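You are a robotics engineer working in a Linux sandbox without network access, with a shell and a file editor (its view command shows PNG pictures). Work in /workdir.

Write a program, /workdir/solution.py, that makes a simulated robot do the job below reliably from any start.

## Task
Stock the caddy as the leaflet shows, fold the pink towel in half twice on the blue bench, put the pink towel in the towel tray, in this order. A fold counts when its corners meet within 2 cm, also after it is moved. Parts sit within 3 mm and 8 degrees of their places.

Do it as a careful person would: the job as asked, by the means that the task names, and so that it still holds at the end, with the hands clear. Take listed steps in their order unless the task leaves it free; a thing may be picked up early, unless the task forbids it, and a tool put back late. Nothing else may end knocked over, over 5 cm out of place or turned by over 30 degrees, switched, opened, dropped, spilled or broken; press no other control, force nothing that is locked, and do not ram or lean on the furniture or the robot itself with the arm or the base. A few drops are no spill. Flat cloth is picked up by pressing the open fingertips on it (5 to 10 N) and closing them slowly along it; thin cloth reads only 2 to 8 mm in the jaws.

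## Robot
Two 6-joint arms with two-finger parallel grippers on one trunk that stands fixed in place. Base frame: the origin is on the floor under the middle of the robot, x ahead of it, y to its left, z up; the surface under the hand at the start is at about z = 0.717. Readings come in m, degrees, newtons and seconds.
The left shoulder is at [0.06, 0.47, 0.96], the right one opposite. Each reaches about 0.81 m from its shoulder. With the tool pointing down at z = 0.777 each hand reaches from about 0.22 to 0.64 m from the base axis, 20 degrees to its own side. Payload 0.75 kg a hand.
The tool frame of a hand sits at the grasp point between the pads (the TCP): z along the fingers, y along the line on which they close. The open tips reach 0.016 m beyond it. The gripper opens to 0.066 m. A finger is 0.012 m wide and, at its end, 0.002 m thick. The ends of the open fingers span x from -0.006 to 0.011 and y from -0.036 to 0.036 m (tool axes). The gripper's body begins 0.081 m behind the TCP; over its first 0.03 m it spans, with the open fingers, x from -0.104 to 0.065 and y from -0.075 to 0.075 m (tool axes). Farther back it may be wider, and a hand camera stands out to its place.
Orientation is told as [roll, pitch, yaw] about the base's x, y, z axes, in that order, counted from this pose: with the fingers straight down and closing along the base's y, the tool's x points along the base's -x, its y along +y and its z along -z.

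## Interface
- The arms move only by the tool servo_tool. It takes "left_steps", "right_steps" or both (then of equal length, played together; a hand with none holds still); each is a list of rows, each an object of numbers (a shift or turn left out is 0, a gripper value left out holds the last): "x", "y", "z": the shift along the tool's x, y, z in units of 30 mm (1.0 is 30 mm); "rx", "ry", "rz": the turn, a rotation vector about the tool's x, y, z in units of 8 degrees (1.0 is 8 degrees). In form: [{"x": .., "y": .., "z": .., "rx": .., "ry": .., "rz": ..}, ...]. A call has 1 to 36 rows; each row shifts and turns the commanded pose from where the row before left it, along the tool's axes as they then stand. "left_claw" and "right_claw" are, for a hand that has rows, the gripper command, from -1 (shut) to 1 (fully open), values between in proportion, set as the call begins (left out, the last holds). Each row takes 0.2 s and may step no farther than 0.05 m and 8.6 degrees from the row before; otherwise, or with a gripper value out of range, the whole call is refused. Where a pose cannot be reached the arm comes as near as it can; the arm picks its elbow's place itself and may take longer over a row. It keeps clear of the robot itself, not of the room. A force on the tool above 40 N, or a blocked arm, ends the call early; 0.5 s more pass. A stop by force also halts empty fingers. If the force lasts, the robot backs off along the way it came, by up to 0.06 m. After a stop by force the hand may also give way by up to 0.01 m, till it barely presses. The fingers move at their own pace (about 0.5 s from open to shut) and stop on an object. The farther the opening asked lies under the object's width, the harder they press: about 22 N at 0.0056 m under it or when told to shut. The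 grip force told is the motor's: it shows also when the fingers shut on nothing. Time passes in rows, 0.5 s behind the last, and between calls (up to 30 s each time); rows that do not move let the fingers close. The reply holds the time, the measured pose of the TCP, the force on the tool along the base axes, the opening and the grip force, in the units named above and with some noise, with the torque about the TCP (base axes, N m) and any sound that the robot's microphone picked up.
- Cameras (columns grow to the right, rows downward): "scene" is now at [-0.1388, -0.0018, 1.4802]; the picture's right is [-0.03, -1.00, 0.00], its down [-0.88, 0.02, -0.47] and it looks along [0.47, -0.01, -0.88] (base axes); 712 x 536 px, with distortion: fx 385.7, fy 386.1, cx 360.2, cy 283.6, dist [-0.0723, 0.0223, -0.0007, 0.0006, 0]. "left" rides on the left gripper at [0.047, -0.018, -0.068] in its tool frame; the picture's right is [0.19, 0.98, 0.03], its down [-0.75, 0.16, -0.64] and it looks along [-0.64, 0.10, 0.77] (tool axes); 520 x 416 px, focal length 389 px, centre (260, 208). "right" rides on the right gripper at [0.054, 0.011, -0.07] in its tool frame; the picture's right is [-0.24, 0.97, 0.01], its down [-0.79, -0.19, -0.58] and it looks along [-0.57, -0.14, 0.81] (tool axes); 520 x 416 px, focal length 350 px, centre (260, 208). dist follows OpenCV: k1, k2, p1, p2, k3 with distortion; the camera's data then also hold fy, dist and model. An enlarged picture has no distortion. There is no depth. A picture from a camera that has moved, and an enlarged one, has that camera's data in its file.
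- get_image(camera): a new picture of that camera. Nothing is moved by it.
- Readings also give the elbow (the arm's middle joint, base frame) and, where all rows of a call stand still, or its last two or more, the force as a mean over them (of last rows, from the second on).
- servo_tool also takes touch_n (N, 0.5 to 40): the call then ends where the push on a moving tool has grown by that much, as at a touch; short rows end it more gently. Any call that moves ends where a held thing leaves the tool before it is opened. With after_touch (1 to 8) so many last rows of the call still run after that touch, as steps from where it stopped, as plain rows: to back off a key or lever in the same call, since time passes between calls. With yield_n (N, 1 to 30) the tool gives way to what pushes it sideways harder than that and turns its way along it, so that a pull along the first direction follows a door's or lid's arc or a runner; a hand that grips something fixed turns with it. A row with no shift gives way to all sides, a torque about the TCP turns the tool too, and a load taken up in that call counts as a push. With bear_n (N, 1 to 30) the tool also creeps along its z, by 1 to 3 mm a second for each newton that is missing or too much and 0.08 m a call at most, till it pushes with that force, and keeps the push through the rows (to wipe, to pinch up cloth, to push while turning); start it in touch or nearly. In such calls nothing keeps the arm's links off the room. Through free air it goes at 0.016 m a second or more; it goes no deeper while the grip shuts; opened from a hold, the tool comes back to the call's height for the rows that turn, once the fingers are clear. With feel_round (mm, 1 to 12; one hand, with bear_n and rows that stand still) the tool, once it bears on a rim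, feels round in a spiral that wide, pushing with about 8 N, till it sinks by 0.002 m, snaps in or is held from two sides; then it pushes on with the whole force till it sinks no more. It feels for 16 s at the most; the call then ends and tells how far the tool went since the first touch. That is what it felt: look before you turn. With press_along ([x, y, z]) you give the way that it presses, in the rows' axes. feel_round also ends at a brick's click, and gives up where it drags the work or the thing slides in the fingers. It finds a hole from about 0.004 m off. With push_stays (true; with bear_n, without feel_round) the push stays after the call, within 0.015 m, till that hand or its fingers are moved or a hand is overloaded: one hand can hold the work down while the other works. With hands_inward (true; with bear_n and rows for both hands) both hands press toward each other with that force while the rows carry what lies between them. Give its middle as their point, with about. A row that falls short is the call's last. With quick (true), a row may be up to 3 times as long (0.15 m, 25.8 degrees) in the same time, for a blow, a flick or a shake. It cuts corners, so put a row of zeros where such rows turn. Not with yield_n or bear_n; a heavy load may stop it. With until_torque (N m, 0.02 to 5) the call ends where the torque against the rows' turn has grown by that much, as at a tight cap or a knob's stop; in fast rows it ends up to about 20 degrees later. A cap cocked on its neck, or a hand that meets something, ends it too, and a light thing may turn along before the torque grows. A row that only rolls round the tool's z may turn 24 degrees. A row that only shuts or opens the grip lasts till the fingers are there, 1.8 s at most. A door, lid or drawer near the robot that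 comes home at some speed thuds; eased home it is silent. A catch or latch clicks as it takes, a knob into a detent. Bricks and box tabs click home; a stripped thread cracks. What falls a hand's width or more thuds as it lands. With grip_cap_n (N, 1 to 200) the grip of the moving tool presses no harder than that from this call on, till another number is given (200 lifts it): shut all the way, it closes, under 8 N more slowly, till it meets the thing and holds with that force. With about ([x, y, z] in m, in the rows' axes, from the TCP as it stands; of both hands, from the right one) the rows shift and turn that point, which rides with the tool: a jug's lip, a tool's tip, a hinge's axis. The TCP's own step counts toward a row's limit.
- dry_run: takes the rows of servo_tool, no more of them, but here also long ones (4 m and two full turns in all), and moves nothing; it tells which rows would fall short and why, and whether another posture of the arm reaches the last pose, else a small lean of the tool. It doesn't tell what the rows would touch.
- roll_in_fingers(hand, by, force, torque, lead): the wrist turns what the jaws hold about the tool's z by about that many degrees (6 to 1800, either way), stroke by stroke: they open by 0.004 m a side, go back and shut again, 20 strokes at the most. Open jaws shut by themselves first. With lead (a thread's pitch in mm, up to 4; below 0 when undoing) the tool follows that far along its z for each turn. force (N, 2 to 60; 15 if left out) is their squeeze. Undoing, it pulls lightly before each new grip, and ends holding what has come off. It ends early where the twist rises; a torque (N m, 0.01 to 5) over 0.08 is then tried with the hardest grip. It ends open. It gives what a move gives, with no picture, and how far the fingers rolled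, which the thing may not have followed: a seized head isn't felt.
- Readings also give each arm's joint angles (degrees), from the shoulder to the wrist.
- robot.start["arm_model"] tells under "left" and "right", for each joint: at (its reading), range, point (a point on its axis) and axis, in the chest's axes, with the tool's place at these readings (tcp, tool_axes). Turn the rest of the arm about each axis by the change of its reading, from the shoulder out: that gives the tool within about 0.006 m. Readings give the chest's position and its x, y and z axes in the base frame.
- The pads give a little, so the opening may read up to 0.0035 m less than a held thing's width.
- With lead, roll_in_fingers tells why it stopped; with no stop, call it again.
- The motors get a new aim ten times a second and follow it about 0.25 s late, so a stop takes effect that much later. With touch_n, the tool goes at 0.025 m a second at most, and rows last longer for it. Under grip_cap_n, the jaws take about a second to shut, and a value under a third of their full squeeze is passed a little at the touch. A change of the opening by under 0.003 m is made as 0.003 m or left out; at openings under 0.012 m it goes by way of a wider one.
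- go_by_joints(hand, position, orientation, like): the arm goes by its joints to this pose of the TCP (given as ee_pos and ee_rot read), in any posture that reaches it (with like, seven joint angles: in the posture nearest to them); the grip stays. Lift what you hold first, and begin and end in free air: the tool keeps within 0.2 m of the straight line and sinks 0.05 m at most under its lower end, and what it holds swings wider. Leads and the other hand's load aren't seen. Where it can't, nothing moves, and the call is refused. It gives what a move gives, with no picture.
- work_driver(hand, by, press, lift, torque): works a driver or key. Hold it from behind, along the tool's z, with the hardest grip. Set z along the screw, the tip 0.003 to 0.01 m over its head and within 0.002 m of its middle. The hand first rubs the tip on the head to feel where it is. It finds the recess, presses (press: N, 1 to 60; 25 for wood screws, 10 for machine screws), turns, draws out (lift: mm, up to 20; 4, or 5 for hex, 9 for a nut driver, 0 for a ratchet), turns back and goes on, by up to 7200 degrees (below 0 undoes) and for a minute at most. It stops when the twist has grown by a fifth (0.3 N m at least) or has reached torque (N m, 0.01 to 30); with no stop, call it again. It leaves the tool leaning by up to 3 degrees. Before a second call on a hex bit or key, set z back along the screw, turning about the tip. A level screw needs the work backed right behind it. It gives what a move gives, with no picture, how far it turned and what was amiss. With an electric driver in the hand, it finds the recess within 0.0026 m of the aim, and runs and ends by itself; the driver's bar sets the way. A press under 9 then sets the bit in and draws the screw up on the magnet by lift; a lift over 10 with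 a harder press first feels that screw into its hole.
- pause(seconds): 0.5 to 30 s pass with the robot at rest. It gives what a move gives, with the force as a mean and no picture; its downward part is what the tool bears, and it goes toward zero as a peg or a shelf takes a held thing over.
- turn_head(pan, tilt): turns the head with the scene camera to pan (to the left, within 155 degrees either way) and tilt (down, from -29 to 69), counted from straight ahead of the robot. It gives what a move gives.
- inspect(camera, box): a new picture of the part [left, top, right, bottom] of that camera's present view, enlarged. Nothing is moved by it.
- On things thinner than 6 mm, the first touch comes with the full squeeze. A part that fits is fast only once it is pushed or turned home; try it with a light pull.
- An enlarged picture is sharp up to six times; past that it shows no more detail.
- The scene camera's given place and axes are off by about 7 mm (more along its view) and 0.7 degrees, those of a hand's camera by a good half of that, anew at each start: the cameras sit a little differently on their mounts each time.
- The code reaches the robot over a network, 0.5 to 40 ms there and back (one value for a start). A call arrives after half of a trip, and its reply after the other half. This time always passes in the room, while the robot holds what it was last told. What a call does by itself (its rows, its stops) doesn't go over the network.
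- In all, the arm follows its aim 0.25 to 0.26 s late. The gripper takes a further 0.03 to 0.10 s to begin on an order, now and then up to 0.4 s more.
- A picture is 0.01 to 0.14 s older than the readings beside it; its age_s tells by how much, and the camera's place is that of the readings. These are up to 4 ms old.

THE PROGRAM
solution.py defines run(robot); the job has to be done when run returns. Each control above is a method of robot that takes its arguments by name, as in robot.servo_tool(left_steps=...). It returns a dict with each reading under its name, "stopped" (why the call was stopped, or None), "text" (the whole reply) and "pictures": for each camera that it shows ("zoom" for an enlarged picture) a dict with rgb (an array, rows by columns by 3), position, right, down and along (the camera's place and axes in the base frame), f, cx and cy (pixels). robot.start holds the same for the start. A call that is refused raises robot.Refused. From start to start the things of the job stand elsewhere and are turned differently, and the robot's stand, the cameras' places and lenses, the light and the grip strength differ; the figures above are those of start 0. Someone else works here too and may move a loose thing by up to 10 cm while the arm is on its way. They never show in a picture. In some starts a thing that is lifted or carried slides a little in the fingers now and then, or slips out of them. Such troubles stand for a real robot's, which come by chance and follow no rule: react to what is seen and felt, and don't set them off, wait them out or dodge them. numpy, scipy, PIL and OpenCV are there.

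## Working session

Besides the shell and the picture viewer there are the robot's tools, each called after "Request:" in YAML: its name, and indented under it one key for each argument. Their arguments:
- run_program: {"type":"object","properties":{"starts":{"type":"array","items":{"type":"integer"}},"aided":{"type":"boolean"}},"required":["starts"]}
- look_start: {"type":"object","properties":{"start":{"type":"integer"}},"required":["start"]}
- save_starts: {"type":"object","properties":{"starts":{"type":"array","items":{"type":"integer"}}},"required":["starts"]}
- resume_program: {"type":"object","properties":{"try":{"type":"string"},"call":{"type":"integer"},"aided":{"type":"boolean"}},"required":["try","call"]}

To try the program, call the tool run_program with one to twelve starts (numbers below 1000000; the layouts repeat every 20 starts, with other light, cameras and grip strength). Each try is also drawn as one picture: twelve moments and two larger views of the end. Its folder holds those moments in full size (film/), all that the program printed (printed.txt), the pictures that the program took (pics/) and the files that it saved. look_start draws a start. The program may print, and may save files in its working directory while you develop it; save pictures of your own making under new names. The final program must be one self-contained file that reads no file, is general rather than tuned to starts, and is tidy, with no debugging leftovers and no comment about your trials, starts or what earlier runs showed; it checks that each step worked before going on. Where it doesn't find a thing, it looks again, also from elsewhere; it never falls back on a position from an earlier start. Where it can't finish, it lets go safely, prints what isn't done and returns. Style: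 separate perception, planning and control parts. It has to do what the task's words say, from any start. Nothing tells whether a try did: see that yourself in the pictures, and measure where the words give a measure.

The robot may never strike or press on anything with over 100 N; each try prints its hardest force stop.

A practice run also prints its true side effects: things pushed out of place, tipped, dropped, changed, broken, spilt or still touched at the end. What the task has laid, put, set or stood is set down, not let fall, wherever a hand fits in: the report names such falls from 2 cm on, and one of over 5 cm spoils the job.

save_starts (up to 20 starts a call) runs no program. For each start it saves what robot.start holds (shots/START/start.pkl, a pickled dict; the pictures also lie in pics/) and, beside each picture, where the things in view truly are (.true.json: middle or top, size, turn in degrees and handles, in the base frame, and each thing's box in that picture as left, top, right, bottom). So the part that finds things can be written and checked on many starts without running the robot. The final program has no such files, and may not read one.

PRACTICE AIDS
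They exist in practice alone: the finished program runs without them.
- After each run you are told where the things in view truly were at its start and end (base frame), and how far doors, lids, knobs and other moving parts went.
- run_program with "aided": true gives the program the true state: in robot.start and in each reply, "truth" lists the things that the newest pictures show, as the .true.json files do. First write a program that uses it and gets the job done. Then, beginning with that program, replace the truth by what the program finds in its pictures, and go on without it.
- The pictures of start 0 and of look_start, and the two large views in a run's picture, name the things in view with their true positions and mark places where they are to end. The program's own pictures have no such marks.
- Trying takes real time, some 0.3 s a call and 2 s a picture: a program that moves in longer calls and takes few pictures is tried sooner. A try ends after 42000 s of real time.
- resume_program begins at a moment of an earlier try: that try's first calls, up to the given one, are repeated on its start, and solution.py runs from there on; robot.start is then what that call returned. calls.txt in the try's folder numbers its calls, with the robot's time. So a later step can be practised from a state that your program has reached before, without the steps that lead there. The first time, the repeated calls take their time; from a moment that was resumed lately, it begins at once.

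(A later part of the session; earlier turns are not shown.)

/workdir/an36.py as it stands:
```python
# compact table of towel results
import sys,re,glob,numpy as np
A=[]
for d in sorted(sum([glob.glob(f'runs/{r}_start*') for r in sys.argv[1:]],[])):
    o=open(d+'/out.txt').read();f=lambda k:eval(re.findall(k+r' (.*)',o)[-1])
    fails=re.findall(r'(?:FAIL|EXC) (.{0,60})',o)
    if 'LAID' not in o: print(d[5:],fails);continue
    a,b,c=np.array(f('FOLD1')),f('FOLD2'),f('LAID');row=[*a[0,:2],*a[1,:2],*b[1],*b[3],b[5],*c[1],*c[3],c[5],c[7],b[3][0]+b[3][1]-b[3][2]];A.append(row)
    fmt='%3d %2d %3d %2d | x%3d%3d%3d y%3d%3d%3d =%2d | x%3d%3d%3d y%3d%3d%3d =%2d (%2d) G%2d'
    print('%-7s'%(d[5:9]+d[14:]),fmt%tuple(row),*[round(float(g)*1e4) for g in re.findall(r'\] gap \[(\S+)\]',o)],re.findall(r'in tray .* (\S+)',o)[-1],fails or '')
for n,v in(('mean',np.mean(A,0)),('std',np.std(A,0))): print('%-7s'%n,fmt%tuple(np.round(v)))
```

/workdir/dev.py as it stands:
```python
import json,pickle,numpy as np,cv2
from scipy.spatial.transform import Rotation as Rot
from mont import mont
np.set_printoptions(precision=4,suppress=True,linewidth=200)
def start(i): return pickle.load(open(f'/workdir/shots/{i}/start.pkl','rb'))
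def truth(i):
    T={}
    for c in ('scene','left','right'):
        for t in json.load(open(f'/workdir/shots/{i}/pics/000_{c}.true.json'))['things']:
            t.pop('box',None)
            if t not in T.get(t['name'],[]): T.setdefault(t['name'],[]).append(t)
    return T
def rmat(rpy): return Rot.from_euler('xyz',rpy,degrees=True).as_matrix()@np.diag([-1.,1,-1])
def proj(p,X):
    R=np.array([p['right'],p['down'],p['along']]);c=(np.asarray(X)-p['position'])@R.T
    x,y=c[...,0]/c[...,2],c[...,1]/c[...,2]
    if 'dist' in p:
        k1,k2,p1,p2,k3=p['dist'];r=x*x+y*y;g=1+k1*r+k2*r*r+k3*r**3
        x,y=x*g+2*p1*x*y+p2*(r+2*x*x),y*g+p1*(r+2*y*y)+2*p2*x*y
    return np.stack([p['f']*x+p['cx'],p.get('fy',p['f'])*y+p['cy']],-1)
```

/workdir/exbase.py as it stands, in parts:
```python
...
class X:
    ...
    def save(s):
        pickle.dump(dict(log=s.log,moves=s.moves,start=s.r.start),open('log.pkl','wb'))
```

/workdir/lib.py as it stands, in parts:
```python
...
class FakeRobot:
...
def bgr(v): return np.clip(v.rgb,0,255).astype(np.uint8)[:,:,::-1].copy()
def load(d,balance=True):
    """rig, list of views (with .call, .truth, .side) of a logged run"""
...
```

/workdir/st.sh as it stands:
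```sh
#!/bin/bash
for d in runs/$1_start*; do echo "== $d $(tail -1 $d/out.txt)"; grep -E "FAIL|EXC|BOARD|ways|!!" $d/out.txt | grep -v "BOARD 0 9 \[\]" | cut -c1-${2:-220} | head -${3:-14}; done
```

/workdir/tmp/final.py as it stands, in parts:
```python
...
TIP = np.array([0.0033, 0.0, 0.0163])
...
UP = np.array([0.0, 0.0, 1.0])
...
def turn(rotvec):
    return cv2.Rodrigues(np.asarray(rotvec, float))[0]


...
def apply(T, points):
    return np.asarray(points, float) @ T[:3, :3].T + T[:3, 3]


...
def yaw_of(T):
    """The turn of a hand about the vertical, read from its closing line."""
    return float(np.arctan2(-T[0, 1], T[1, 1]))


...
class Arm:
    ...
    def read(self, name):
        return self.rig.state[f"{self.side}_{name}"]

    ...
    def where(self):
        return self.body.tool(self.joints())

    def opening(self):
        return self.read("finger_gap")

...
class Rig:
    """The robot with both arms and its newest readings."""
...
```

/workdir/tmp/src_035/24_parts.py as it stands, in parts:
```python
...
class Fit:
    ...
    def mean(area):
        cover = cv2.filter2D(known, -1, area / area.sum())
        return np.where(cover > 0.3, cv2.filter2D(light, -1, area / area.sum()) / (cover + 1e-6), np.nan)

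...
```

Request:
run_program:
  starts: [38,41,46,50,51,52,55,57,69,82,85,93]
  aided: true

```text
start 38: the program ran to its end; ended at 569 s after 447 calls; force stops 0; side effects: none; picture: runs/065_start38/film.png
truly, at the start (base frame, m): mouthwash beaker middle [0.498, 0.259, 0.757], turned -96.0 degrees; polish tub middle [0.508, 0.4, 0.743], turned 95.0 degrees; brushing timer middle [0.521, 0.332, 0.756], turned 154.0 degrees; microbrush tube middle [0.403, 0.347, 0.754], turned 105.0 degrees; mixing pot middle [0.38, 0.434, 0.74], turned 142.0 degrees; mixing pot middle [0.34, 0.307, 0.74], turned 101.0 degrees; varnish bottle middle [0.456, 0.41, 0.752], turned 54.0 degrees; varnish bottle middle [0.423, 0.268, 0.752], turned -96.0 degrees; floss dispenser middle [0.345, 0.367, 0.745], turned 125.0 degrees; pink towel middle [0.496, 0.004, 0.718], its own corners [[0.359, 0.179, 0.718], [0.323, -0.122, 0.719], [0.624, -0.163, 0.718], [0.66, 0.137, 0.718]], 100% lying open; blue bench top [0.619, -0.014, 0.715], turned -96.0 degrees; towel tray top [0.465, -0.328, 0.72], turned -84.0 degrees; hygiene set-up board middle [0.511, 0.335, 0.719], turned -96.0 degrees; hygiene caddy middle [0.628, 0.322, 0.735], turned -96.0 degrees; towel tray middle [0.465, -0.328, 0.726], turned -84.0 degrees
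truly, at the end (base frame, m): mouthwash beaker middle [0.659, 0.393, 0.765], turned -73.0 degrees; polish tub middle [0.656, 0.332, 0.751], turned 99.0 degrees; brushing timer middle [0.651, 0.281, 0.764], turned 137.0 degrees; microbrush tube middle [0.646, 0.236, 0.761], turned 89.0 degrees; mixing pot middle [0.593, 0.285, 0.748], turned -145.0 degrees; mixing pot middle [0.588, 0.242, 0.748], turned 154.0 degrees; varnish bottle middle [0.6, 0.364, 0.759], turned 127.0 degrees; varnish bottle middle [0.595, 0.326, 0.759], turned -13.0 degrees; floss dispenser middle [0.601, 0.406, 0.753], turned 83.0 degrees; pink towel middle [0.469, -0.325, 0.732], its own corners [[0.532, -0.249, 0.728], [0.534, -0.246, 0.733], [0.539, -0.26, 0.739], [0.533, -0.254, 0.722]], 27% lying open; blue bench top [0.619, -0.014, 0.715], turned -96.0 degrees; towel tray middle [0.465, -0.328, 0.726], turned -84.0 degrees; hygiene set-up board middle [0.511, 0.335, 0.719], turned -96.0 degrees

start 41: the program ran to its end; ended at 598 s after 446 calls; force stops 0; side effects: none; picture: runs/065_start41/film.png
truly, at the start (base frame, m): mouthwash beaker middle [0.411, 0.231, 0.757], turned -82.0 degrees; polish tub middle [0.383, 0.372, 0.742], turned -34.0 degrees; brushing timer middle [0.416, 0.326, 0.756], turned 135.0 degrees; microbrush tube middle [0.313, 0.392, 0.753], turned -116.0 degrees; mixing pot middle [0.254, 0.403, 0.739], turned 116.0 degrees; mixing pot middle [0.288, 0.23, 0.739], turned -44.0 degrees; varnish bottle middle [0.352, 0.331, 0.751], turned -75.0 degrees; varnish bottle middle [0.301, 0.285, 0.751], turned -130.0 degrees; floss dispenser middle [0.236, 0.308, 0.744], turned 64.0 degrees; pink towel middle [0.471, -0.013,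 0.716], its own corners [[0.296, 0.123, 0.717], [0.335, -0.177, 0.718], [0.637, -0.144, 0.717], [0.598, 0.157, 0.717]], 100% lying open; blue bench top [0.595, -0.001, 0.714], turned -82.0 degrees; towel tray top [0.499, -0.364, 0.718], turned -90.0 degrees; hygiene set-up board middle [0.405, 0.311, 0.717], turned -82.0 degrees; hygiene caddy middle [0.522, 0.328, 0.733], turned -82.0 degrees; towel tray middle [0.499, -0.364, 0.724], turned -90.0 degrees; caddy leaflet middle [0.744, 0.081, 0.844], turned -83.0 degrees
truly, at the end (base frame, m): mouthwash beaker middle [0.536, 0.409, 0.766], turned -46.0 degrees; polish tub middle [0.547, 0.345, 0.75], turned 53.0 degrees; brushing timer middle [0.556, 0.292, 0.764], turned 112.0 degrees; microbrush tube middle [0.563, 0.245, 0.761], turned -120.0 degrees; mixing pot middle [0.502, 0.236, 0.747], turned 53.0 degrees; mixing pot middle [0.495, 0.281, 0.747], turned 88.0 degrees; varnish bottle middle [0.482, 0.364, 0.759], turned 52.0 degrees; varnish bottle middle [0.487, 0.324, 0.759], turned -163.0 degrees; floss dispenser middle [0.473, 0.407, 0.752], turned 98.0 degrees; pink towel middle [0.496, -0.361, 0.73], its own corners [[0.562, -0.29, 0.726], [0.558, -0.279, 0.731], [0.562, -0.299, 0.738], [0.563, -0.293, 0.721]], 26% lying open; blue bench top [0.595, -0.001, 0.714], turned -82.0 degrees; towel tray top [0.499, -0.364, 0.718], turned -90.0 degrees; hygiene set-up board middle [0.405, 0.311, 0.717], turned -82.0 degrees; towel tray middle [0.499, -0.364, 0.724], turned -90.0 degrees; hygiene caddy middle [0.522, 0.328, 0.733], turned -82.0 degrees

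start 46: the program ran to its end; ended at 621 s after 482 calls; force stops 0; side effects: none; picture: runs/065_start46/film.png
truly, at the start (base frame, m): mouthwash beaker middle [0.455, 0.164, 0.762], turned -81.0 degrees; polish tub middle [0.43, 0.322, 0.747], turned 38.0 degrees; brushing timer middle [0.468, 0.26, 0.761], turned -66.0 degrees; microbrush tube middle [0.325, 0.316, 0.758], turned -142.0 degrees; mixing pot middle [0.271, 0.274, 0.744], turned 16.0 degrees; mixing pot middle [0.348, 0.254, 0.744], turned 83.0 degrees; varnish bottle middle [0.29, 0.2, 0.756], turned 160.0 degrees; varnish bottle middle [0.385, 0.153, 0.756], turned -81.0 degrees; floss dispenser middle [0.287, 0.234, 0.749], turned 3.0 degrees; pink towel middle [0.517, -0.073, 0.721], its own corners [[0.34, 0.06, 0.721], [0.383, -0.239, 0.722], [0.684, -0.202, 0.721], [0.642, 0.097, 0.721]], 100% lying open; blue bench top [0.641, -0.06, 0.718], turned -81.0 degrees; towel tray top [0.501, -0.406, 0.722], turned -85.0 degrees; hygiene set-up board middle [0.447, 0.25, 0.722], turned -81.0 degrees; hygiene caddy middle [0.558, 0.267, 0.738], turned -81.0 degrees
truly, at the end (base frame, m): mouthwash beaker middle [0.57, 0.347, 0.77], turned -51.0 degrees; polish tub middle [0.582, 0.284, 0.755], turned 43.0 degrees; brushing timer middle [0.593, 0.232, 0.769], turned -67.0 degrees; microbrush tube middle [0.6, 0.185, 0.766], turned -163.0 degrees; mixing pot middle [0.539, 0.174, 0.752], turned -5.0 degrees; mixing pot middle [0.531, 0.22, 0.752], turned -168.0 degrees; varnish bottle middle [0.524, 0.262, 0.764], turned 132.0 degrees; varnish bottle middle [0.518, 0.302, 0.764], turned 37.0 degrees; floss dispenser middle [0.508, 0.344, 0.757], turned 98.0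 degrees; pink towel middle [0.505, -0.407, 0.734], its own corners [[0.551, -0.325, 0.731], [0.57, -0.329, 0.729], [0.572, -0.338, 0.738], [0.553, -0.329, 0.725]], 27% lying open; blue bench top [0.641, -0.06, 0.718], turned -81.0 degrees; towel tray top [0.501, -0.406, 0.722], turned -85.0 degrees; towel tray middle [0.501, -0.406, 0.728], turned -85.0 degrees; hygiene set-up board middle [0.448, 0.25, 0.722], turned -81.0 degrees

start 50: the program ran to its end; ended at 640 s after 481 calls; force stops 0; side effects: none; picture: runs/065_start50/film.png
truly, at the start (base frame, m): mouthwash beaker middle [0.432, 0.282, 0.764], turned -89.0 degrees; polish tub middle [0.447, 0.37, 0.75], turned 130.0 degrees; brushing timer middle [0.362, 0.453, 0.763], turned 148.0 degrees; microbrush tube middle [0.357, 0.41, 0.76], turned -146.0 degrees; mixing pot middle [0.256, 0.431, 0.747], turned 135.0 degrees; mixing pot middle [0.288, 0.289, 0.747], turned 65.0 degrees; varnish bottle middle [0.322, 0.364, 0.758], turned 122.0 degrees; varnish bottle middle [0.281, 0.329, 0.758], turned -166.0 degrees; floss dispenser middle [0.391, 0.444, 0.751], turned -107.0 degrees; pink towel middle [0.462, 0.03, 0.724], its own corners [[0.304, 0.185, 0.724], [0.308, -0.117, 0.726], [0.611, -0.12, 0.724], [0.608, 0.183, 0.724]], 100% lying open; blue bench top [0.587, 0.027, 0.721], turned -89.0 degrees; hygiene set-up board middle [0.435, 0.359, 0.725], turned -89.0 degrees; hygiene caddy middle [0.548, 0.362, 0.741], turned -89.0 degrees
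truly, at the end (base frame, m): mouthwash beaker middle [0.57, 0.436, 0.771], turned -56.0 degrees; mixing pot middle [0.518, 0.277, 0.754], turned 55.0 degrees; mixing pot middle [0.517, 0.321, 0.754], turned 130.0 degrees; varnish bottle middle [0.515, 0.4, 0.766], turned 162.0 degrees; floss dispenser middle [0.51, 0.441, 0.759], turned -89.0 degrees; pink towel middle [0.59, -0.282, 0.737], its own corners [[0.665, -0.214, 0.734], [0.657, -0.21, 0.739], [0.663, -0.226, 0.745], [0.66, -0.214, 0.728]], 27% lying open; blue bench top [0.587, 0.027, 0.721], turned -89.0 degrees; towel tray top [0.587, -0.276, 0.725], turned -85.0 degrees; hygiene set-up board middle [0.435, 0.359, 0.725], turned -89.0 degrees; hygiene caddy middle [0.548, 0.362, 0.741], turned -89.0 degrees

start 51: the program ran to its end; ended at 592 s after 463 calls; force stops 0; side effects: none; picture: runs/065_start51/film.png
truly, at the start (base frame, m): mouthwash beaker middle [0.489, 0.267, 0.756], turned -99.0 degrees; polish tub middle [0.53, 0.44, 0.741], turned 136.0 degrees; brushing timer middle [0.468, 0.371, 0.755], turned -67.0 degrees; microbrush tube middle [0.477, 0.468, 0.752], turned 24.0 degrees; mixing pot middle [0.383, 0.471, 0.738], turned -112.0 degrees; mixing pot middle [0.363, 0.281, 0.738], turned -83.0 degrees; varnish bottle middle [0.423, 0.375, 0.75], turned -24.0 degrees; varnish bottle middle [0.424, 0.277, 0.75], turned -99.0 degrees; floss dispenser middle [0.375, 0.384, 0.743], turned -85.0 degrees; pink towel middle [0.477, 0.019, 0.714], its own corners [[0.348, 0.198, 0.714], [0.3, -0.1, 0.716], [0.599, -0.154, 0.714], [0.647, 0.145, 0.714]], 100% lying open; blue bench top [0.599, -0.005, 0.712], turned -99.0 degrees; towel tray top [0.449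, -0.337, 0.716], turned -100.0 degrees; hygiene set-up board middle [0.506, 0.348, 0.716], turned -99.0 degrees; hygiene caddy middle [0.61, 0.332, 0.732], turned -99.0 degrees
truly, at the end (base frame, m): mouthwash beaker middle [0.645, 0.405, 0.764], turned -77.0 degrees; polish tub middle [0.638, 0.341, 0.749], turned 144.0 degrees; brushing timer middle [0.632, 0.288, 0.763], turned -97.0 degrees; microbrush tube middle [0.625, 0.242, 0.76], turned 4.0 degrees; mixing pot middle [0.564, 0.25, 0.746], turned -61.0 degrees; mixing pot middle [0.57, 0.296, 0.746], turned -13.0 degrees; varnish bottle middle [0.582, 0.378, 0.758], turned 55.0 degrees; varnish bottle middle [0.575, 0.339, 0.758], turned -19.0 degrees; floss dispenser middle [0.585, 0.422, 0.751], turned -100.0 degrees; pink towel middle [0.454, -0.328, 0.728], its own corners [[0.536, -0.272, 0.724], [0.538, -0.273, 0.73], [0.538, -0.282, 0.736], [0.53, -0.272, 0.718]], 26% lying open; blue bench top [0.599, -0.005, 0.712], turned -99.0 degrees; towel tray top [0.449, -0.337, 0.716], turned -100.0 degrees; towel tray middle [0.449, -0.337, 0.722], turned -100.0 degrees; hygiene set-up board middle [0.506, 0.348, 0.716], turned -99.0 degrees

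start 52: the program ran to its end; ended at 555 s after 432 calls; force stops 0; side effects: none; picture: runs/065_start52/film.png
truly, at the start (base frame, m): mouthwash beaker middle [0.45, 0.199, 0.756], turned -89.0 degrees; polish tub middle [0.441, 0.383, 0.74], turned 134.0 degrees; brushing timer middle [0.407, 0.274, 0.755], turned 62.0 degrees; microbrush tube middle [0.35, 0.375, 0.752], turned -81.0 degrees; mixing pot middle [0.297, 0.303, 0.737], turned 12.0 degrees; mixing pot middle [0.335, 0.212, 0.737], turned -79.0 degrees; varnish bottle middle [0.349, 0.298, 0.75], turned -125.0 degrees; varnish bottle middle [0.383, 0.198, 0.75], turned -89.0 degrees; floss dispenser middle [0.459, 0.295, 0.742], turned -85.0 degrees; pink towel middle [0.482, -0.05, 0.713], its own corners [[0.323, 0.104, 0.713], [0.329, -0.198, 0.714], [0.632, -0.199, 0.713], [0.627, 0.104, 0.713]], 100% lying open; blue bench top [0.607, -0.052, 0.71], turned -89.0 degrees; towel tray top [0.501, -0.331, 0.714], turned -90.0 degrees; hygiene set-up board middle [0.453, 0.279, 0.714], turned -89.0 degrees; hygiene caddy middle [0.559, 0.282, 0.731], turned -89.0 degrees; towel tray middle [0.501, -0.331, 0.721], turned -90.0 degrees; caddy leaflet middle [0.801, 0.004, 0.852], turned -84.0 degrees
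truly, at the end (base frame, m): mouthwash beaker middle [0.582, 0.366, 0.765], turned -56.0 degrees; polish tub middle [0.588, 0.298, 0.749], turned 125.0 degrees; brushing timer middle [0.592, 0.24, 0.764], turned 52.0 degrees; microbrush tube middle [0.592, 0.189, 0.761], turned -124.0 degrees; mixing pot middle [0.526, 0.187, 0.746], turned -35.0 degrees; mixing pot middle [0.524, 0.236, 0.746], turned 2.0 degrees; varnish bottle middle [0.522, 0.282, 0.759], turned -175.0 degrees; varnish bottle middle [0.521, 0.325, 0.759], turned 13.0 degrees; floss dispenser middle [0.516, 0.372, 0.751], turned -89.0 degrees; pink towel middle [0.51, -0.326, 0.726], its own corners [[0.585, -0.259, 0.722], [0.58, -0.259, 0.728], [0.576, -0.267, 0.734], [0.58, -0.269, 0.717]], 25% lying open; blue bench top [0.607, -0.052, 0.71], turned -89.0 degrees; towel tray top [0.501, -0.331, 0.714], turned -90.0 degrees; towel tray middle [0.501, -0.331, 0.721], turned -90.0 degrees; hygiene set-up board middle [0.453, 0.279, 0.714], turned -89.0 degrees; hygiene caddy middle [0.559, 0.282, 0.731], turned -89.0 degrees

start 55: the program ran to its end; ended at 536 s after 432 calls; force stops 0; side effects: none; picture: runs/065_start55/film.png
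truly, at the start (base frame, m): mouthwash beaker middle [0.478, 0.239, 0.766], turned -93.0 degrees; polish tub middle [0.447, 0.402, 0.752], turned 108.0 degrees; brushing timer middle [0.502, 0.309, 0.765], turned -172.0 degrees; microbrush tube middle [0.514, 0.362, 0.762], turned -27.0 degrees; mixing pot middle [0.367, 0.376, 0.749], turned 179.0 degrees; mixing pot middle [0.341, 0.258, 0.749], turned -159.0 degrees; varnish bottle middle [0.407, 0.331, 0.76], turned -87.0 degrees; varnish bottle middle [0.343, 0.442, 0.76], turned -34.0 degrees; floss dispenser middle [0.341, 0.346, 0.753], turned -48.0 degrees; pink towel middle [0.491, -0.01, 0.726], its own corners [[0.344, 0.156, 0.726], [0.326, -0.145, 0.727], [0.629, -0.17, 0.726], [0.647, 0.132, 0.726]], 100% lying open; blue bench top [0.615, -0.021, 0.723], turned -93.0 degrees; towel tray top [0.498, -0.347, 0.727], turned -84.0 degrees; hygiene set-up board middle [0.487, 0.321, 0.727], turned -93.0 degrees; hygiene caddy middle [0.593, 0.315, 0.743], turned -93.0 degrees; towel tray middle [0.498, -0.347, 0.734], turned -84.0 degrees
truly, at the end (base frame, m): mouthwash beaker middle [0.619, 0.389, 0.774], turned -67.0 degrees; polish tub middle [0.62, 0.327, 0.759], turned 104.0 degrees; brushing timer middle [0.619, 0.276, 0.773], turned 164.0 degrees; microbrush tube middle [0.617, 0.23, 0.77], turned -11.0 degrees; mixing pot middle [0.559, 0.277, 0.756], turned -95.0 degrees; mixing pot middle [0.556, 0.232, 0.756], turned -63.0 degrees; varnish bottle middle [0.561, 0.357, 0.768], turned -1.0 degrees; varnish bottle middle [0.559, 0.318, 0.768], turned -117.0 degrees; floss dispenser middle [0.56, 0.399, 0.761], turned -94.0 degrees; pink towel middle [0.415, -0.08, 0.734], its own corners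 [[0.501, 0.013, 0.728], [0.509, -0.091, 0.727], [0.491, -0.121, 0.739], [0.499, -0.002, 0.726]], 36% lying open; blue bench top [0.615, -0.021, 0.723], turned -93.0 degrees; towel tray top [0.498, -0.347, 0.727], turned -84.0 degrees; towel tray middle [0.498, -0.347, 0.734], turned -84.0 degrees; hygiene set-up board middle [0.487, 0.321, 0.727], turned -93.0 degrees
Stopped because the towel lies crumpled: the towel is not folded and not in the tray.

start 57: the program ran to its end; ended at 571 s after 439 calls; force stops 0; side effects: none; picture: runs/065_start57/film.png
truly, at the start (base frame, m): mouthwash beaker middle [0.453, 0.275, 0.764], turned -91.0 degrees; polish tub middle [0.444, 0.45, 0.749], turned -71.0 degrees; brushing timer middle [0.454, 0.393, 0.763], turned -136.0 degrees; microbrush tube middle [0.331, 0.305, 0.76], turned 155.0 degrees; mixing pot middle [0.299, 0.429, 0.746], turned 151.0 degrees; mixing pot middle [0.314, 0.346, 0.746], turned -38.0 degrees; varnish bottle middle [0.382, 0.392, 0.758], turned 13.0 degrees; varnish bottle middle [0.435, 0.355, 0.758], turned 16.0 degrees; floss dispenser middle [0.318, 0.395, 0.751], turned 21.0 degrees; pink towel middle [0.474, 0.028, 0.723], its own corners [[0.322, 0.189, 0.723], [0.315, -0.113, 0.725], [0.618, -0.126, 0.723], [0.625, 0.176, 0.723]], 100% lying open; blue bench top [0.599, 0.021, 0.72], turned -91.0 degrees; towel tray top [0.511, -0.298, 0.724], turned -105.0 degrees; hygiene set-up board middle [0.459, 0.359, 0.724], turned -91.0 degrees; hygiene caddy middle [0.564, 0.357, 0.74], turned -91.0 degrees; towel tray middle [0.511, -0.298, 0.73], turned -105.0 degrees
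truly, at the end (base frame, m): mouthwash beaker middle [0.589, 0.435, 0.772], turned -61.0 degrees; polish tub middle [0.592, 0.371, 0.757], turned -30.0 degrees; brushing timer middle [0.593, 0.316, 0.771], turned -176.0 degrees; microbrush tube middle [0.592, 0.27, 0.768], turned -125.0 degrees; mixing pot middle [0.53, 0.271, 0.754], turned -139.0 degrees; mixing pot middle [0.53, 0.316, 0.754], turned 1.0 degrees; varnish bottle middle [0.529, 0.358, 0.766], turned -67.0 degrees; varnish bottle middle [0.53, 0.398, 0.766], turned 105.0 degrees; floss dispenser middle [0.528, 0.442, 0.759], turned 88.0 degrees; pink towel middle [0.515, -0.296, 0.737], its own corners [[0.597, -0.24, 0.733], [0.601, -0.244, 0.738], [0.604, -0.258, 0.746], [0.596, -0.247, 0.727]], 27% lying open; blue bench top [0.599, 0.021, 0.72], turned -91.0 degrees; towel tray top [0.511, -0.298, 0.724], turned -105.0 degrees; hygiene set-up board middle [0.459, 0.359, 0.724], turned -91.0 degrees; hygiene caddy middle [0.564, 0.357, 0.74], turned -91.0 degrees; towel tray middle [0.511, -0.298, 0.73], turned -105.0 degrees

start 69: the program ran to its end; ended at 626 s after 485 calls; force stops 0; side effects: none; picture: runs/065_start69/film.png
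truly, at the start (base frame, m): mouthwash beaker middle [0.441, 0.334, 0.757], turned -88.0 degrees; polish tub middle [0.426, 0.525, 0.743], turned 96.0 degrees; brushing timer middle [0.366, 0.446, 0.756], turned 171.0 degrees; microbrush tube middle [0.453, 0.445, 0.753], turned 159.0 degrees; mixing pot middle [0.277, 0.51, 0.74], turned -166.0 degrees; mixing pot middle [0.316, 0.305, 0.74], turned -60.0 degrees; varnish bottle middle [0.355, 0.507, 0.751], turned 94.0 degrees; varnish bottle middle [0.366, 0.331, 0.751], turned -88.0 degrees; floss dispenser middle [0.283, 0.402, 0.745], turned 162.0 degrees; pink towel middle [0.477, 0.089, 0.718], its own corners [[0.315, 0.241, 0.718], [0.325, -0.061, 0.719], [0.629, -0.058, 0.718], [0.619, 0.245, 0.718]], 100% lying open; blue bench top [0.601, 0.089, 0.715], turned -88.0 degrees; hygiene set-up board middle [0.443, 0.418, 0.719], turned -88.0 degrees; hygiene caddy middle [0.561, 0.422, 0.734], turned -88.0 degrees; towel tray middle [0.489, -0.211, 0.726], turned -110.0 degrees
truly, at the end (base frame, m): mouthwash beaker middle [0.582, 0.497, 0.765], turned -66.0 degrees; polish tub middle [0.587, 0.437, 0.75], turned 76.0 degrees; brushing timer middle [0.591, 0.386, 0.764], turned 132.0 degrees; microbrush tube middle [0.592, 0.341, 0.761], turned 140.0 degrees; mixing pot middle [0.533, 0.338, 0.748], turned 74.0 degrees; mixing pot middle [0.532, 0.381, 0.748], turned -2.0 degrees; varnish bottle middle [0.527, 0.46, 0.759], turned 134.0 degrees; varnish bottle middle [0.528, 0.422, 0.759], turned -147.0 degrees; floss dispenser middle [0.523, 0.501, 0.752], turned 91.0 degrees; pink towel middle [0.49, -0.209, 0.732], its own corners [[0.565, -0.144, 0.728], [0.561, -0.138, 0.733], [0.566, -0.155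, 0.74], [0.569, -0.148, 0.722]], 27% lying open; blue bench top [0.601, 0.089, 0.715], turned -88.0 degrees; hygiene set-up board middle [0.443, 0.418, 0.719], turned -88.0 degrees; hygiene caddy middle [0.561, 0.422, 0.734], turned -88.0 degrees

start 82: the program ran to its end; ended at 605 s after 479 calls; force stops 0; side effects: none; picture: runs/065_start82/film.png
truly, at the start (base frame, m): mouthwash beaker middle [0.462, 0.171, 0.756], turned -81.0 degrees; polish tub middle [0.42, 0.311, 0.741], turned -125.0 degrees; brushing timer middle [0.359, 0.335, 0.755], turned -26.0 degrees; microbrush tube middle [0.331, 0.201, 0.752], turned 96.0 degrees; mixing pot middle [0.278, 0.26, 0.738], turned 50.0 degrees; mixing pot middle [0.325, 0.126, 0.738], turned -14.0 degrees; varnish bottle middle [0.403, 0.24, 0.75], turned 178.0 degrees; varnish bottle middle [0.442, 0.253, 0.75], turned -169.0 degrees; floss dispenser middle [0.273, 0.335, 0.743], turned 2.0 degrees; pink towel middle [0.527, -0.074, 0.714], its own corners [[0.349, 0.058, 0.714], [0.394, -0.241, 0.715], [0.694, -0.202, 0.714], [0.65, 0.097, 0.714]], 100% lying open; blue bench top [0.651, -0.059, 0.712], turned -81.0 degrees; towel tray top [0.549, -0.36, 0.716], turned -98.0 degrees; hygiene set-up board middle [0.455, 0.249, 0.716], turned -81.0 degrees; hygiene caddy middle [0.573, 0.267, 0.732], turned -81.0 degrees
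truly, at the end (base frame, m): mouthwash beaker middle [0.584, 0.348, 0.764], turned -52.0 degrees; polish tub middle [0.597, 0.286, 0.749], turned -116.0 degrees; brushing timer middle [0.608, 0.233, 0.763], turned -37.0 degrees; microbrush tube middle [0.615, 0.186, 0.76], turned 85.0 degrees; mixing pot middle [0.554, 0.175, 0.746], turned 30.0 degrees; mixing pot middle [0.547, 0.221, 0.746], turned 94.0 degrees; varnish bottle middle [0.531, 0.303, 0.758], turned -83.0 degrees; varnish bottle middle [0.538, 0.263, 0.758], turned 140.0 degrees; floss dispenser middle [0.522, 0.346, 0.751], turned 99.0 degrees; pink towel middle [0.555, -0.37, 0.728], its own corners [[0.627, -0.301, 0.724], [0.625, -0.3, 0.73], [0.629, -0.309, 0.735], [0.623, -0.308, 0.718]], 25% lying open; blue bench top [0.651, -0.059, 0.712], turned -81.0 degrees; towel tray top [0.552, -0.37, 0.716], turned -84.0 degrees; towel tray middle [0.552, -0.37, 0.722], turned -84.0 degrees; hygiene set-up board middle [0.455, 0.249, 0.716], turned -81.0 degrees

start 85: the program ran to its end; ended at 579 s after 448 calls; force stops 0; side effects: none; picture: runs/065_start85/film.png
truly, at the start (base frame, m): mouthwash beaker middle [0.453, 0.24, 0.76], turned -85.0 degrees; polish tub middle [0.418, 0.412, 0.745], turned -119.0 degrees; brushing timer middle [0.437, 0.32, 0.759], turned 80.0 degrees; microbrush tube middle [0.391, 0.357, 0.756], turned -25.0 degrees; mixing pot middle [0.288, 0.381, 0.742], turned -98.0 degrees; mixing pot middle [0.297, 0.254, 0.742], turned -36.0 degrees; varnish bottle middle [0.339, 0.348, 0.754], turned -135.0 degrees; varnish bottle middle [0.38, 0.234, 0.754], turned -85.0 degrees; floss dispenser middle [0.309, 0.32, 0.747], turned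 110.0 degrees; pink towel middle [0.499, -0.012, 0.717], its own corners [[0.331, 0.134, 0.717], [0.353, -0.168, 0.718], [0.656, -0.152, 0.717], [0.635, 0.15, 0.717]], 100% lying open; blue bench top [0.623, -0.007, 0.714], turned -85.0 degrees; towel tray top [0.6, -0.324, 0.718], turned -119.0 degrees; hygiene set-up board middle [0.452, 0.316, 0.719], turned -85.0 degrees; hygiene caddy middle [0.566, 0.325, 0.735], turned -85.0 degrees
truly, at the end (base frame, m): mouthwash beaker middle [0.585, 0.408, 0.769], turned -61.0 degrees; polish tub middle [0.593, 0.342, 0.753], turned -165.0 degrees; brushing timer middle [0.599, 0.286, 0.768], turned 64.0 degrees; microbrush tube middle [0.603, 0.236, 0.765], turned -32.0 degrees; mixing pot middle [0.539, 0.23, 0.75], turned -163.0 degrees; mixing pot middle [0.535, 0.279, 0.75], turned 28.0 degrees; varnish bottle middle [0.53, 0.322, 0.763], turned 154.0 degrees; varnish bottle middle [0.526, 0.364, 0.763], turned 18.0 degrees; floss dispenser middle [0.519, 0.41, 0.755], turned 94.0 degrees; pink towel middle [0.603, -0.323, 0.731], its own corners [[0.582, -0.222, 0.727], [0.583, -0.223, 0.734], [0.595, -0.228, 0.74], [0.587, -0.227, 0.721]], 27% lying open; blue bench top [0.623, -0.007, 0.714], turned -85.0 degrees; towel tray top [0.6, -0.324, 0.718], turned -119.0 degrees; hygiene set-up board middle [0.452, 0.316, 0.719], turned -85.0 degrees; hygiene caddy middle [0.566, 0.325, 0.735], turned -86.0 degrees

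start 93: the program ran to its end; ended at 602 s after 444 calls; force stops 0; side effects: none; picture: runs/065_start93/film.png
truly, at the start (base frame, m): mouthwash beaker middle [0.448, 0.167, 0.77], turned -85.0 degrees; polish tub middle [0.419, 0.34, 0.754], turned 130.0 degrees; brushing timer middle [0.338, 0.342, 0.769], turned -54.0 degrees; microbrush tube middle [0.355, 0.301, 0.766], turned -30.0 degrees; mixing pot middle [0.294, 0.335, 0.751], turned -23.0 degrees; mixing pot middle [0.306, 0.175, 0.751], turned -157.0 degrees; varnish bottle middle [0.356, 0.257, 0.764], turned -39.0 degrees; varnish bottle middle [0.425, 0.247, 0.764], turned -85.0 degrees; floss dispenser middle [0.317, 0.215, 0.756], turned 147.0 degrees; pink towel middle [0.496, -0.073, 0.726], its own corners [[0.327, 0.07, 0.726], [0.352, -0.231, 0.728], [0.655, -0.212, 0.726], [0.63, 0.09, 0.726]], 100% lying open; blue bench top [0.62, -0.067, 0.723], turned -85.0 degrees; towel tray top [0.487, -0.42, 0.727], turned -86.0 degrees; hygiene set-up board middle [0.445, 0.253, 0.728], turned -85.0 degrees; hygiene caddy middle [0.553, 0.263, 0.745], turned -85.0 degrees; caddy leaflet middle [0.755, -0.114, 0.859], turned -87.0 degrees
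truly, at the end (base frame, m): mouthwash beaker middle [0.571, 0.348, 0.779], turned -58.0 degrees; polish tub middle [0.58, 0.28, 0.763], turned 125.0 degrees; brushing timer middle [0.587, 0.224, 0.778], turned -58.0 degrees; microbrush tube middle [0.592, 0.174, 0.774], turned -145.0 degrees; mixing pot middle [0.527, 0.167, 0.76], turned -67.0 degrees; mixing pot middle [0.522, 0.215, 0.76], turned -50.0 degrees; varnish bottle middle [0.516, 0.261, 0.772], turned -86.0 degrees; varnish bottle middle [0.511, 0.304, 0.772], turned 21.0 degrees; floss dispenser middle [0.504, 0.349, 0.765], turned -85.0 degrees; pink towel middle [0.492, -0.41, 0.74], its own corners [[0.564, -0.34, 0.735], [0.568, -0.342, 0.741], [0.572, -0.357, 0.749], [0.565, -0.351, 0.73]], 28% lying open; blue bench top [0.62, -0.067, 0.723], turned -85.0 degrees; towel tray top [0.487, -0.42, 0.727], turned -86.0 degrees; towel tray middle [0.487, -0.42, 0.734], turned -86.0 degrees; hygiene set-up board middle [0.445, 0.253, 0.728], turned -85.0 degrees
```

```bash
cd /workdir && python3 an36.py 065 | cut -c1-220; ./st.sh 065 140 6
```

```text
065_38   -4 15  -1 16 | x -5 -5 -3 y 11 14 -2 =16 | x -1  2  5 y  5  8 -7 =15 (19) G27 65 87 -21 
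065_41   -2 13   5 12 | x -1 -8 -8 y  9 22 -3 =25 | x -1 -5 -1 y  3 14 -6 =20 (22) G34 89 86 -25 
065_46    1 14  -2 12 | x  0 15 12 y 11  1-10 =23 | x -2 17 18 y  4 -1-10 =25 (26) G22 129 91 -30 ['the polish tub is not in the hand']
065_50    0 14   0 16 | x  0-10 -5 y 12 17  4 =20 | x  5 -3  3 y  0  4-12 =17 (21) G25 62 87 -13 ['the mixing pot is not in the hand']
065_51    1 14   3 15 | x  2  0  1 y 13 12  2 =13 | x  6  8 10 y  1  0 -8 =13 (22) G23 73 91 -34 ['the mixing pot is not in the hand']
065_52    3 18   3 20 | x  4 -6 -9 y 16 14  3 =19 | x  5  0 -4 y 10 10  2 =12 (18) G27 70 88 -28 
065_start55 ['the towel is not in the hand']
065_57   -3 15   1 15 | x -1  2  4 y 14 10  5 =14 | x -1  4 11 y  7  4 -9 =19 (23) G19 77 106 -24 
065_69   -3 12   2 13 | x -3-11 -6 y 11 20  4 =23 | x -5-10 -2 y  3  8 -7 =18 (20) G27 112 87 -35 ['the mixing pot is not in the hand']
065_82    2 13   2 15 | x  2 -3  1 y 13 10  0 =13 | x  5  3  6 y  7  8 -2 =10 (18) G23 67 90 -28 
065_85   -3 12   5 13 | x -3 -6 -7 y 11 11  4 =13 | x  2  2  3 y  7  5 -7 =14 (21) G18 122 88 -32 
065_93   -8 15   2 18 | x -7 -5 -3 y 14  9 -1 =16 | x  0  4  7 y 11  9 -6 =19 (23) G24 68 82 -22 
mean     -1 14   2 15 | x -1 -3 -2 y 12 13  1 =18 | x  1  2  5 y  5  6 -7 =17 (21) G24
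std       3  2   2  2 | x  3  7  6 y  2  5  4 = 4 | x  3  7  6 y  3  4  4 = 4 ( 2) G 4
== runs/065_start38 [447 569s] wall 1026 cpu 44.21
== runs/065_start41 [446 598s] wall 1038 cpu 65.51
[432 570s] !! stopped in row 2 (right hand): the held thing left the tool; the commanded pose is now the measured one {}
== runs/065_start46 [482 621s] wall 1034 cpu 73.63
[37 64s] !! stopped in row 3 (left hand): the held thing left the tool; the commanded pose is now the measured one {}
[37 64s] FAIL the polish tub is not in the hand
== runs/065_start50 [481 640s] wall 1103 cpu 78.02
[274 337s] !! stopped in row 6 (left hand): the held thing left the tool; the commanded pose is now the measured one {}
[274 337s] FAIL the mixing pot is not in the hand
[287 354s] BOARD 7 2 []
== runs/065_start51 [463 592s] wall 989.5 cpu 46.59
[261 289s] FAIL the mixing pot is not in the hand
[274 306s] BOARD 7 2 []
[449 564s] !! stopped in row 2 (right hand): the held thing left the tool; the commanded pose is now the measured one {}
== runs/065_start52 [432 555s] wall 1004 cpu 43.79
[418 529s] !! stopped in row 2 (right hand): the held thing left the tool; the commanded pose is now the measured one {}
== runs/065_start55 [432 536s] wall 853 cpu 49.5
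[417 503s] FAIL the towel is not in the hand
== runs/065_start57 [439 571s] wall 990.6 cpu 45.68
[393 491s] !! stopped in row 2 (right hand): the held thing left the tool; the commanded pose is now the measured one {}
== runs/065_start69 [485 626s] wall 1034 cpu 45.81
[301 338s] !! stopped in row 7 (left hand): the held thing left the tool; the commanded pose is now the measured one {}
[301 338s] FAIL the mixing pot is not in the hand
[314 354s] BOARD 8 1 []
[470 598s] !! stopped in row 2 (right hand): the held thing left the tool; the commanded pose is now the measured one {}
== runs/065_start82 [479 605s] wall 1023 cpu 43.91
== runs/065_start85 [448 579s] wall 982.2 cpu 43.13
[434 551s] !! stopped in row 2 (right hand): the held thing left the tool; the commanded pose is now the measured one {}
== runs/065_start93 [444 602s] wall 996.5 cpu 56.56
```

```bash
cd /workdir; tail -14 runs/065_start55/out.txt | cut -c1-170; python3 - <<'E'
import lib;from lib import *
lib.note=lambda *a:0
rig,V,caddy,L=load('runs/065_start55')
for i,(n,k,r) in enumerate(L['calls']):
    if 405<=i+1<=421 and n=='servo_tool': print(i+1,r['t'],r['right_finger_gap'],r['right_grip_force'],r['right_ee_pos'],r['stopped'])
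ims=[bgr(v) for v in V if v.call>412]
print([v.call for v in V if v.call>412])
cv2.imwrite('tmp/a.png',np.hstack(ims[:3]))
E
```

```text
[390 454s] far 0 None [2, -2, -3]
[390 454s] far -3 0.001578 [-6, -3, -3]
[395 466s] FOLD1 [[-2, 16, 3], [5, 19, 10]]
[400 476s] survey 2 [400, 14, 729] [164, 323] -7.553 0.8725
[402 480s] edge -1 [-67, -1, -3]
[406 486s] press [(7.2, [-2, -3, -3])]
[407 487s] press [(13.5, [-2, -4, -4])]
[411 491s] closed [(15.4, [2, 12, -3])]
[412 493s] gap [0.0054]
[416 501s] end [0, 17] [-2, -1] [97, 131, 3]
[417 503s] FAIL the towel is not in the hand
[425 523s] survey 2 [416, -78, 729] [180, 219] -9.593 0.7807
[431 534s] survey 3 [492, -350, 742] [237, 237] 5.711 0.9925
[432 536s] wall 853 cpu 49.5
405 484.6 0.05 0.1 [0.3922, -0.1141, 0.7555] None
406 486.0 0.0496 0.0 [0.3903, -0.1176, 0.7444] None
407 487.1 0.0496 0.0 [0.3904, -0.1179, 0.7439] None
408 488.0 0.0354 0.0 [0.3904, -0.1146, 0.7444] None
409 488.9 0.0235 2.0 [0.392, -0.1103, 0.7446] None
410 489.8 0.0126 5.4 [0.3939, -0.1044, 0.7448] None
411 490.9 0.0065 25.2 [0.3942, -0.1022, 0.7451] None
412 492.7 0.0054 22.5 [0.3936, -0.0974, 0.7611] None
413 495.0 0.0054 22.3 [0.3954, -0.0746, 0.8466] None
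414 497.3 0.0054 22.1 [0.3893, -0.1131, 0.9276] None
415 500.8 0.0054 21.4 [0.3894, -0.1132, 0.9276] None
417 502.9 0.0051 21.2 [0.4102, -0.1263, 0.8739] None
418 505.5 0.0051 21.9 [0.412, -0.1244, 0.7751] None
419 511.4 0.0401 0.1 [0.4113, -0.1248, 0.7736] None
420 513.7 0.066 0.1 [0.4097, -0.128, 0.8704] None
421 516.6 0.066 0.0 [0.4098, -0.128, 0.8704] None
[416, 423, 425, 427, 429, 431]
```

View /workdir/tmp/a.png

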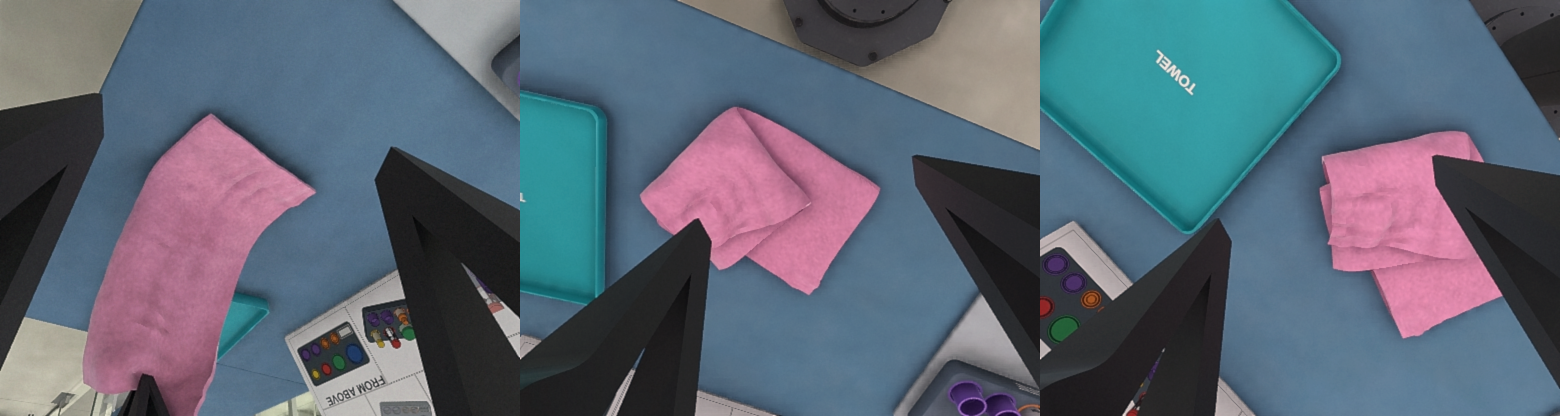

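```bash
cd /workdir && cat > an46.py <<'E'
# decomposition of the second fold's scatter
import sys,re,glob,lib;from lib import *
lib.note=lambda *a:0
A=[]
for d in sorted(sum([glob.glob(f'runs/{r}_start*') for r in sys.argv[1:]],[])):
    o=open(d+'/out.txt').read()
    if 'FOLD2' not in o: continue
    L=pickle.load(open(d+'/log.pkl','rb'));rig=Rig(FakeRobot(L['start']));K=L['keep'];rig.right.body.errors=K['right']
    num=lambda k:int(re.findall(r'\[(\d+) \S+\] '+k,o)[-1])
    ce,cf=num('end '),num('FOLD2')
    def C(c):
        for n,k,r in L['calls'][:c][::-1]:
            t=[t for t in r.get('truth') or [] if t['name']=='pink towel']
            if t: return np.array(t[0]['own_corners'])+K.get('off',0)
    def H(c):
        rig.state=L['calls'][c-1][2];return rig.right.where()
    h0=H(ce-1);R=turn(UP*yaw_of(h0));h=apply(H(ce+5),TIP);gap=rig.right.opening()
    a,b,c=C(ce),C(ce+5),C(cf)
    row=np.r_[gap*10,((a[3]-h)@R)[:2],((b[3]-a[3])@R)[:2],((c[3]-b[3])@R)[:2],((b[2]-h)@R),((c[2]-b[2])@R)[:2],((c[2]-h)@R)[:2],((c[1]-c[2])@R)[:2],((b[2]-b[3])@R)[:2],((c[2]-c[3])@R)[:2]]*1e3
    A.append(row);fmt='%3d | %3d %3d | %3d %3d | %3d %3d || %3d %3d %3d | %3d %3d | %3d %3d | %3d %3d || %3d %3d | %3d %3d'
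    print('%-7s'%(d[5:9]+d[14:]),fmt%tuple(np.round(row)))
print('        gap | ob-hand | ob lay  | ob rel  || ot-hand pre | ot rel  | ot-hand | it-ot   || pre     | post')
for n,v in(('mean',np.mean(A,0)),('std',np.std(A,0))): print('%-7s'%n,fmt%tuple(np.round(v)))
np.save('tmp/A.npy',A)
E
python3 an46.py 055 056 065
```

```text
055_60   65 |  78  40 |   1   3 |   0   0 ||  55 -33  11 |  12  88 |  67  55 |  -7  12 || -24 -76 | -12  12
055_61  118 |  72  38 |   0   0 |   0   0 ||  53 -32  26 |  15  67 |  68  35 |  -1  15 || -19 -70 |  -4  -3
055_63   65 |  69  38 |   0   2 |   0   0 ||  53 -35  11 |  16  78 |  69  43 |   0   4 || -16 -75 |   0   3
055_64   62 |  76  41 |   0   1 |   0   0 ||  55 -33   3 |   8  81 |  64  47 |  -3  15 || -21 -75 | -12   6
055_66  125 |  81  31 |   0   2 |   0   0 ||  50 -41  17 |  16  79 |  66  39 |   1   8 || -31 -73 | -15   6
055_70   66 |  73  40 |   0   1 |   1  -1 ||  50 -41  10 |  17  83 |  67  42 |   3  10 || -23 -82 |  -7   2
055_71   67 |  70  40 |   0   2 |   0   0 ||  64 -21  18 |   4  74 |  69  53 |  -5  12 ||  -5 -62 |   0  11
055_72   55 |  80  38 |  -3  10 |   0   1 ||  56 -33  10 |   6  86 |  63  52 |  -3  14 || -21 -82 | -14   3
055_73   62 |  70  39 |   0   2 |   0   0 ||  57 -32  -3 |  12  76 |  69  43 |  -1   6 || -13 -74 |  -1   2
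055_74   68 |  77  38 |   0   1 |   0   0 ||  53 -31   3 |  13  79 |  67  47 |   4   8 || -24 -70 | -11   8
055_75   70 |  68  39 |  -1   5 |   0  -1 ||  56 -30  20 |  12  77 |  69  47 |  -4  12 || -11 -75 |   2   3
055_77  101 |  70  34 |   0   1 |   0  -1 ||  55 -33  17 |  13  78 |  68  45 |  -5  13 || -14 -68 |  -2  11
056_62   66 |  69  50 |   0   0 |  -2   8 ||  54 -36   3 |  12  86 |  65  50 |  -6  19 || -16 -86 |  -2  -8
056_65  125 |  77  43 |   0   0 |   1   4 ||  59 -32   9 |   8  81 |  67  49 |   1   4 || -18 -75 | -11   2
056_67   70 |  71  53 |  -1   0 |   0   1 ||  53 -39   9 |  18  86 |  71  47 |   0   8 || -17 -92 |   0  -7
056_68   64 |  74  52 |   0   2 |  -1   6 ||  56 -37   1 |  20  95 |  76  58 |  -4  12 || -18 -92 |   2  -3
056_76   60 |  70  45 |   0   2 |  -1   8 ||  57 -33   7 |   9  83 |  66  50 |  -6  19 || -12 -79 |  -2  -4
056_78   66 |  71  51 |   0   0 |  -2   4 ||  59 -29  16 |   7  85 |  66  56 |  -4  12 || -12 -80 |  -3   1
056_80   66 |  70  52 |   0   1 |  -3  17 ||  60 -25  18 |   5  92 |  64  67 |  -4  17 || -10 -79 |  -3  -3
056_81   66 |  67  52 |   0   0 |  -2   8 ||  53 -37  14 |  19  86 |  71  49 |  -2  17 || -14 -88 |   6 -10
056_83   55 |  69  49 |   0   1 |  -1   4 ||  57 -29  15 |  12  81 |  69  52 |  -5  17 || -12 -79 |   1  -2
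056_84  117 |  71  37 |   0   0 |  -2   7 ||  51 -37  15 |  18  78 |  69  41 |  -1  10 || -19 -74 |   1  -3
056_91   66 |  70  50 |   0   1 |  -2   5 ||  55 -32  18 |  14  82 |  69  50 |   2  10 || -16 -83 |   0  -6
056_97   59 |  72  47 |   0   0 |  -2  10 ||  49 -36   3 |  23  99 |  72  62 |  -5   7 || -23 -84 |   2   5
065_38   65 |  68  44 |   1   1 |   0   0 ||  51 -34  19 |  14  79 |  66  44 |  -2  16 || -17 -80 |  -3  -2
065_41   64 |  70  39 |  -1   2 |   0   0 ||  48 -10   7 |  13  49 |  61  39 |   0  25 || -21 -52 |  -8  -3
065_46  129 |  70  33 | -10   9 |   0   0 ||  47 -40  24 |  25  73 |  72  33 |   3  11 || -13 -83 |  12  -9
065_50   61 |  65  42 |   0   1 |   0   0 ||  49 -38   5 |  11  84 |  60  46 |  -5  14 || -16 -80 |  -5   4
065_51   72 |  61  47 |   0   0 |   1   0 ||  47 -30   1 |  15  80 |  62  49 |   0  10 || -13 -77 |   1   2
065_52   66 |  69  35 |   0   4 |  -4  12 ||  54 -12   5 |   2  66 |  56  54 |   3  11 || -14 -52 |  -9   3
065_57   75 |  67  40 |   0   0 |   0   0 ||  43 -45  -2 |  28  90 |  71  45 |  -1   5 || -24 -85 |   4   5
065_69  115 |  67  35 |   1   2 |  -1   0 ||  40 -40  15 |  21  81 |  60  41 |  -5  17 || -28 -78 |  -6   4
065_82   64 |  61  41 |   0   1 |   0   0 ||  48 -38  -4 |  14  80 |  62  42 |  -4  10 || -13 -80 |   1   0
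065_85  122 |  75  34 |   0   0 |   0   0 ||  49 -42   5 |  19  81 |  68  38 |   1   7 || -26 -77 |  -7   4
065_93   66 |  71  43 |   0   1 |   0   0 ||  51 -33   6 |  17  76 |  68  43 |  -2  10 || -20 -77 |  -3  -1
        gap | ob-hand | ob lay  | ob rel  || ot-hand pre | ot rel  | ot-hand | it-ot   || pre     | post
mean     77 |  71  42 |   0   2 |  -1   3 ||  53 -33  10 |  14  80 |  67  47 |  -2  12 || -18 -77 |  -3   1
std      23 |   5   6 |   2   2 |   1   4 ||   5   7   8 |   6   9 |   4   7 |   3   5 ||   6   9 |   6   6
```

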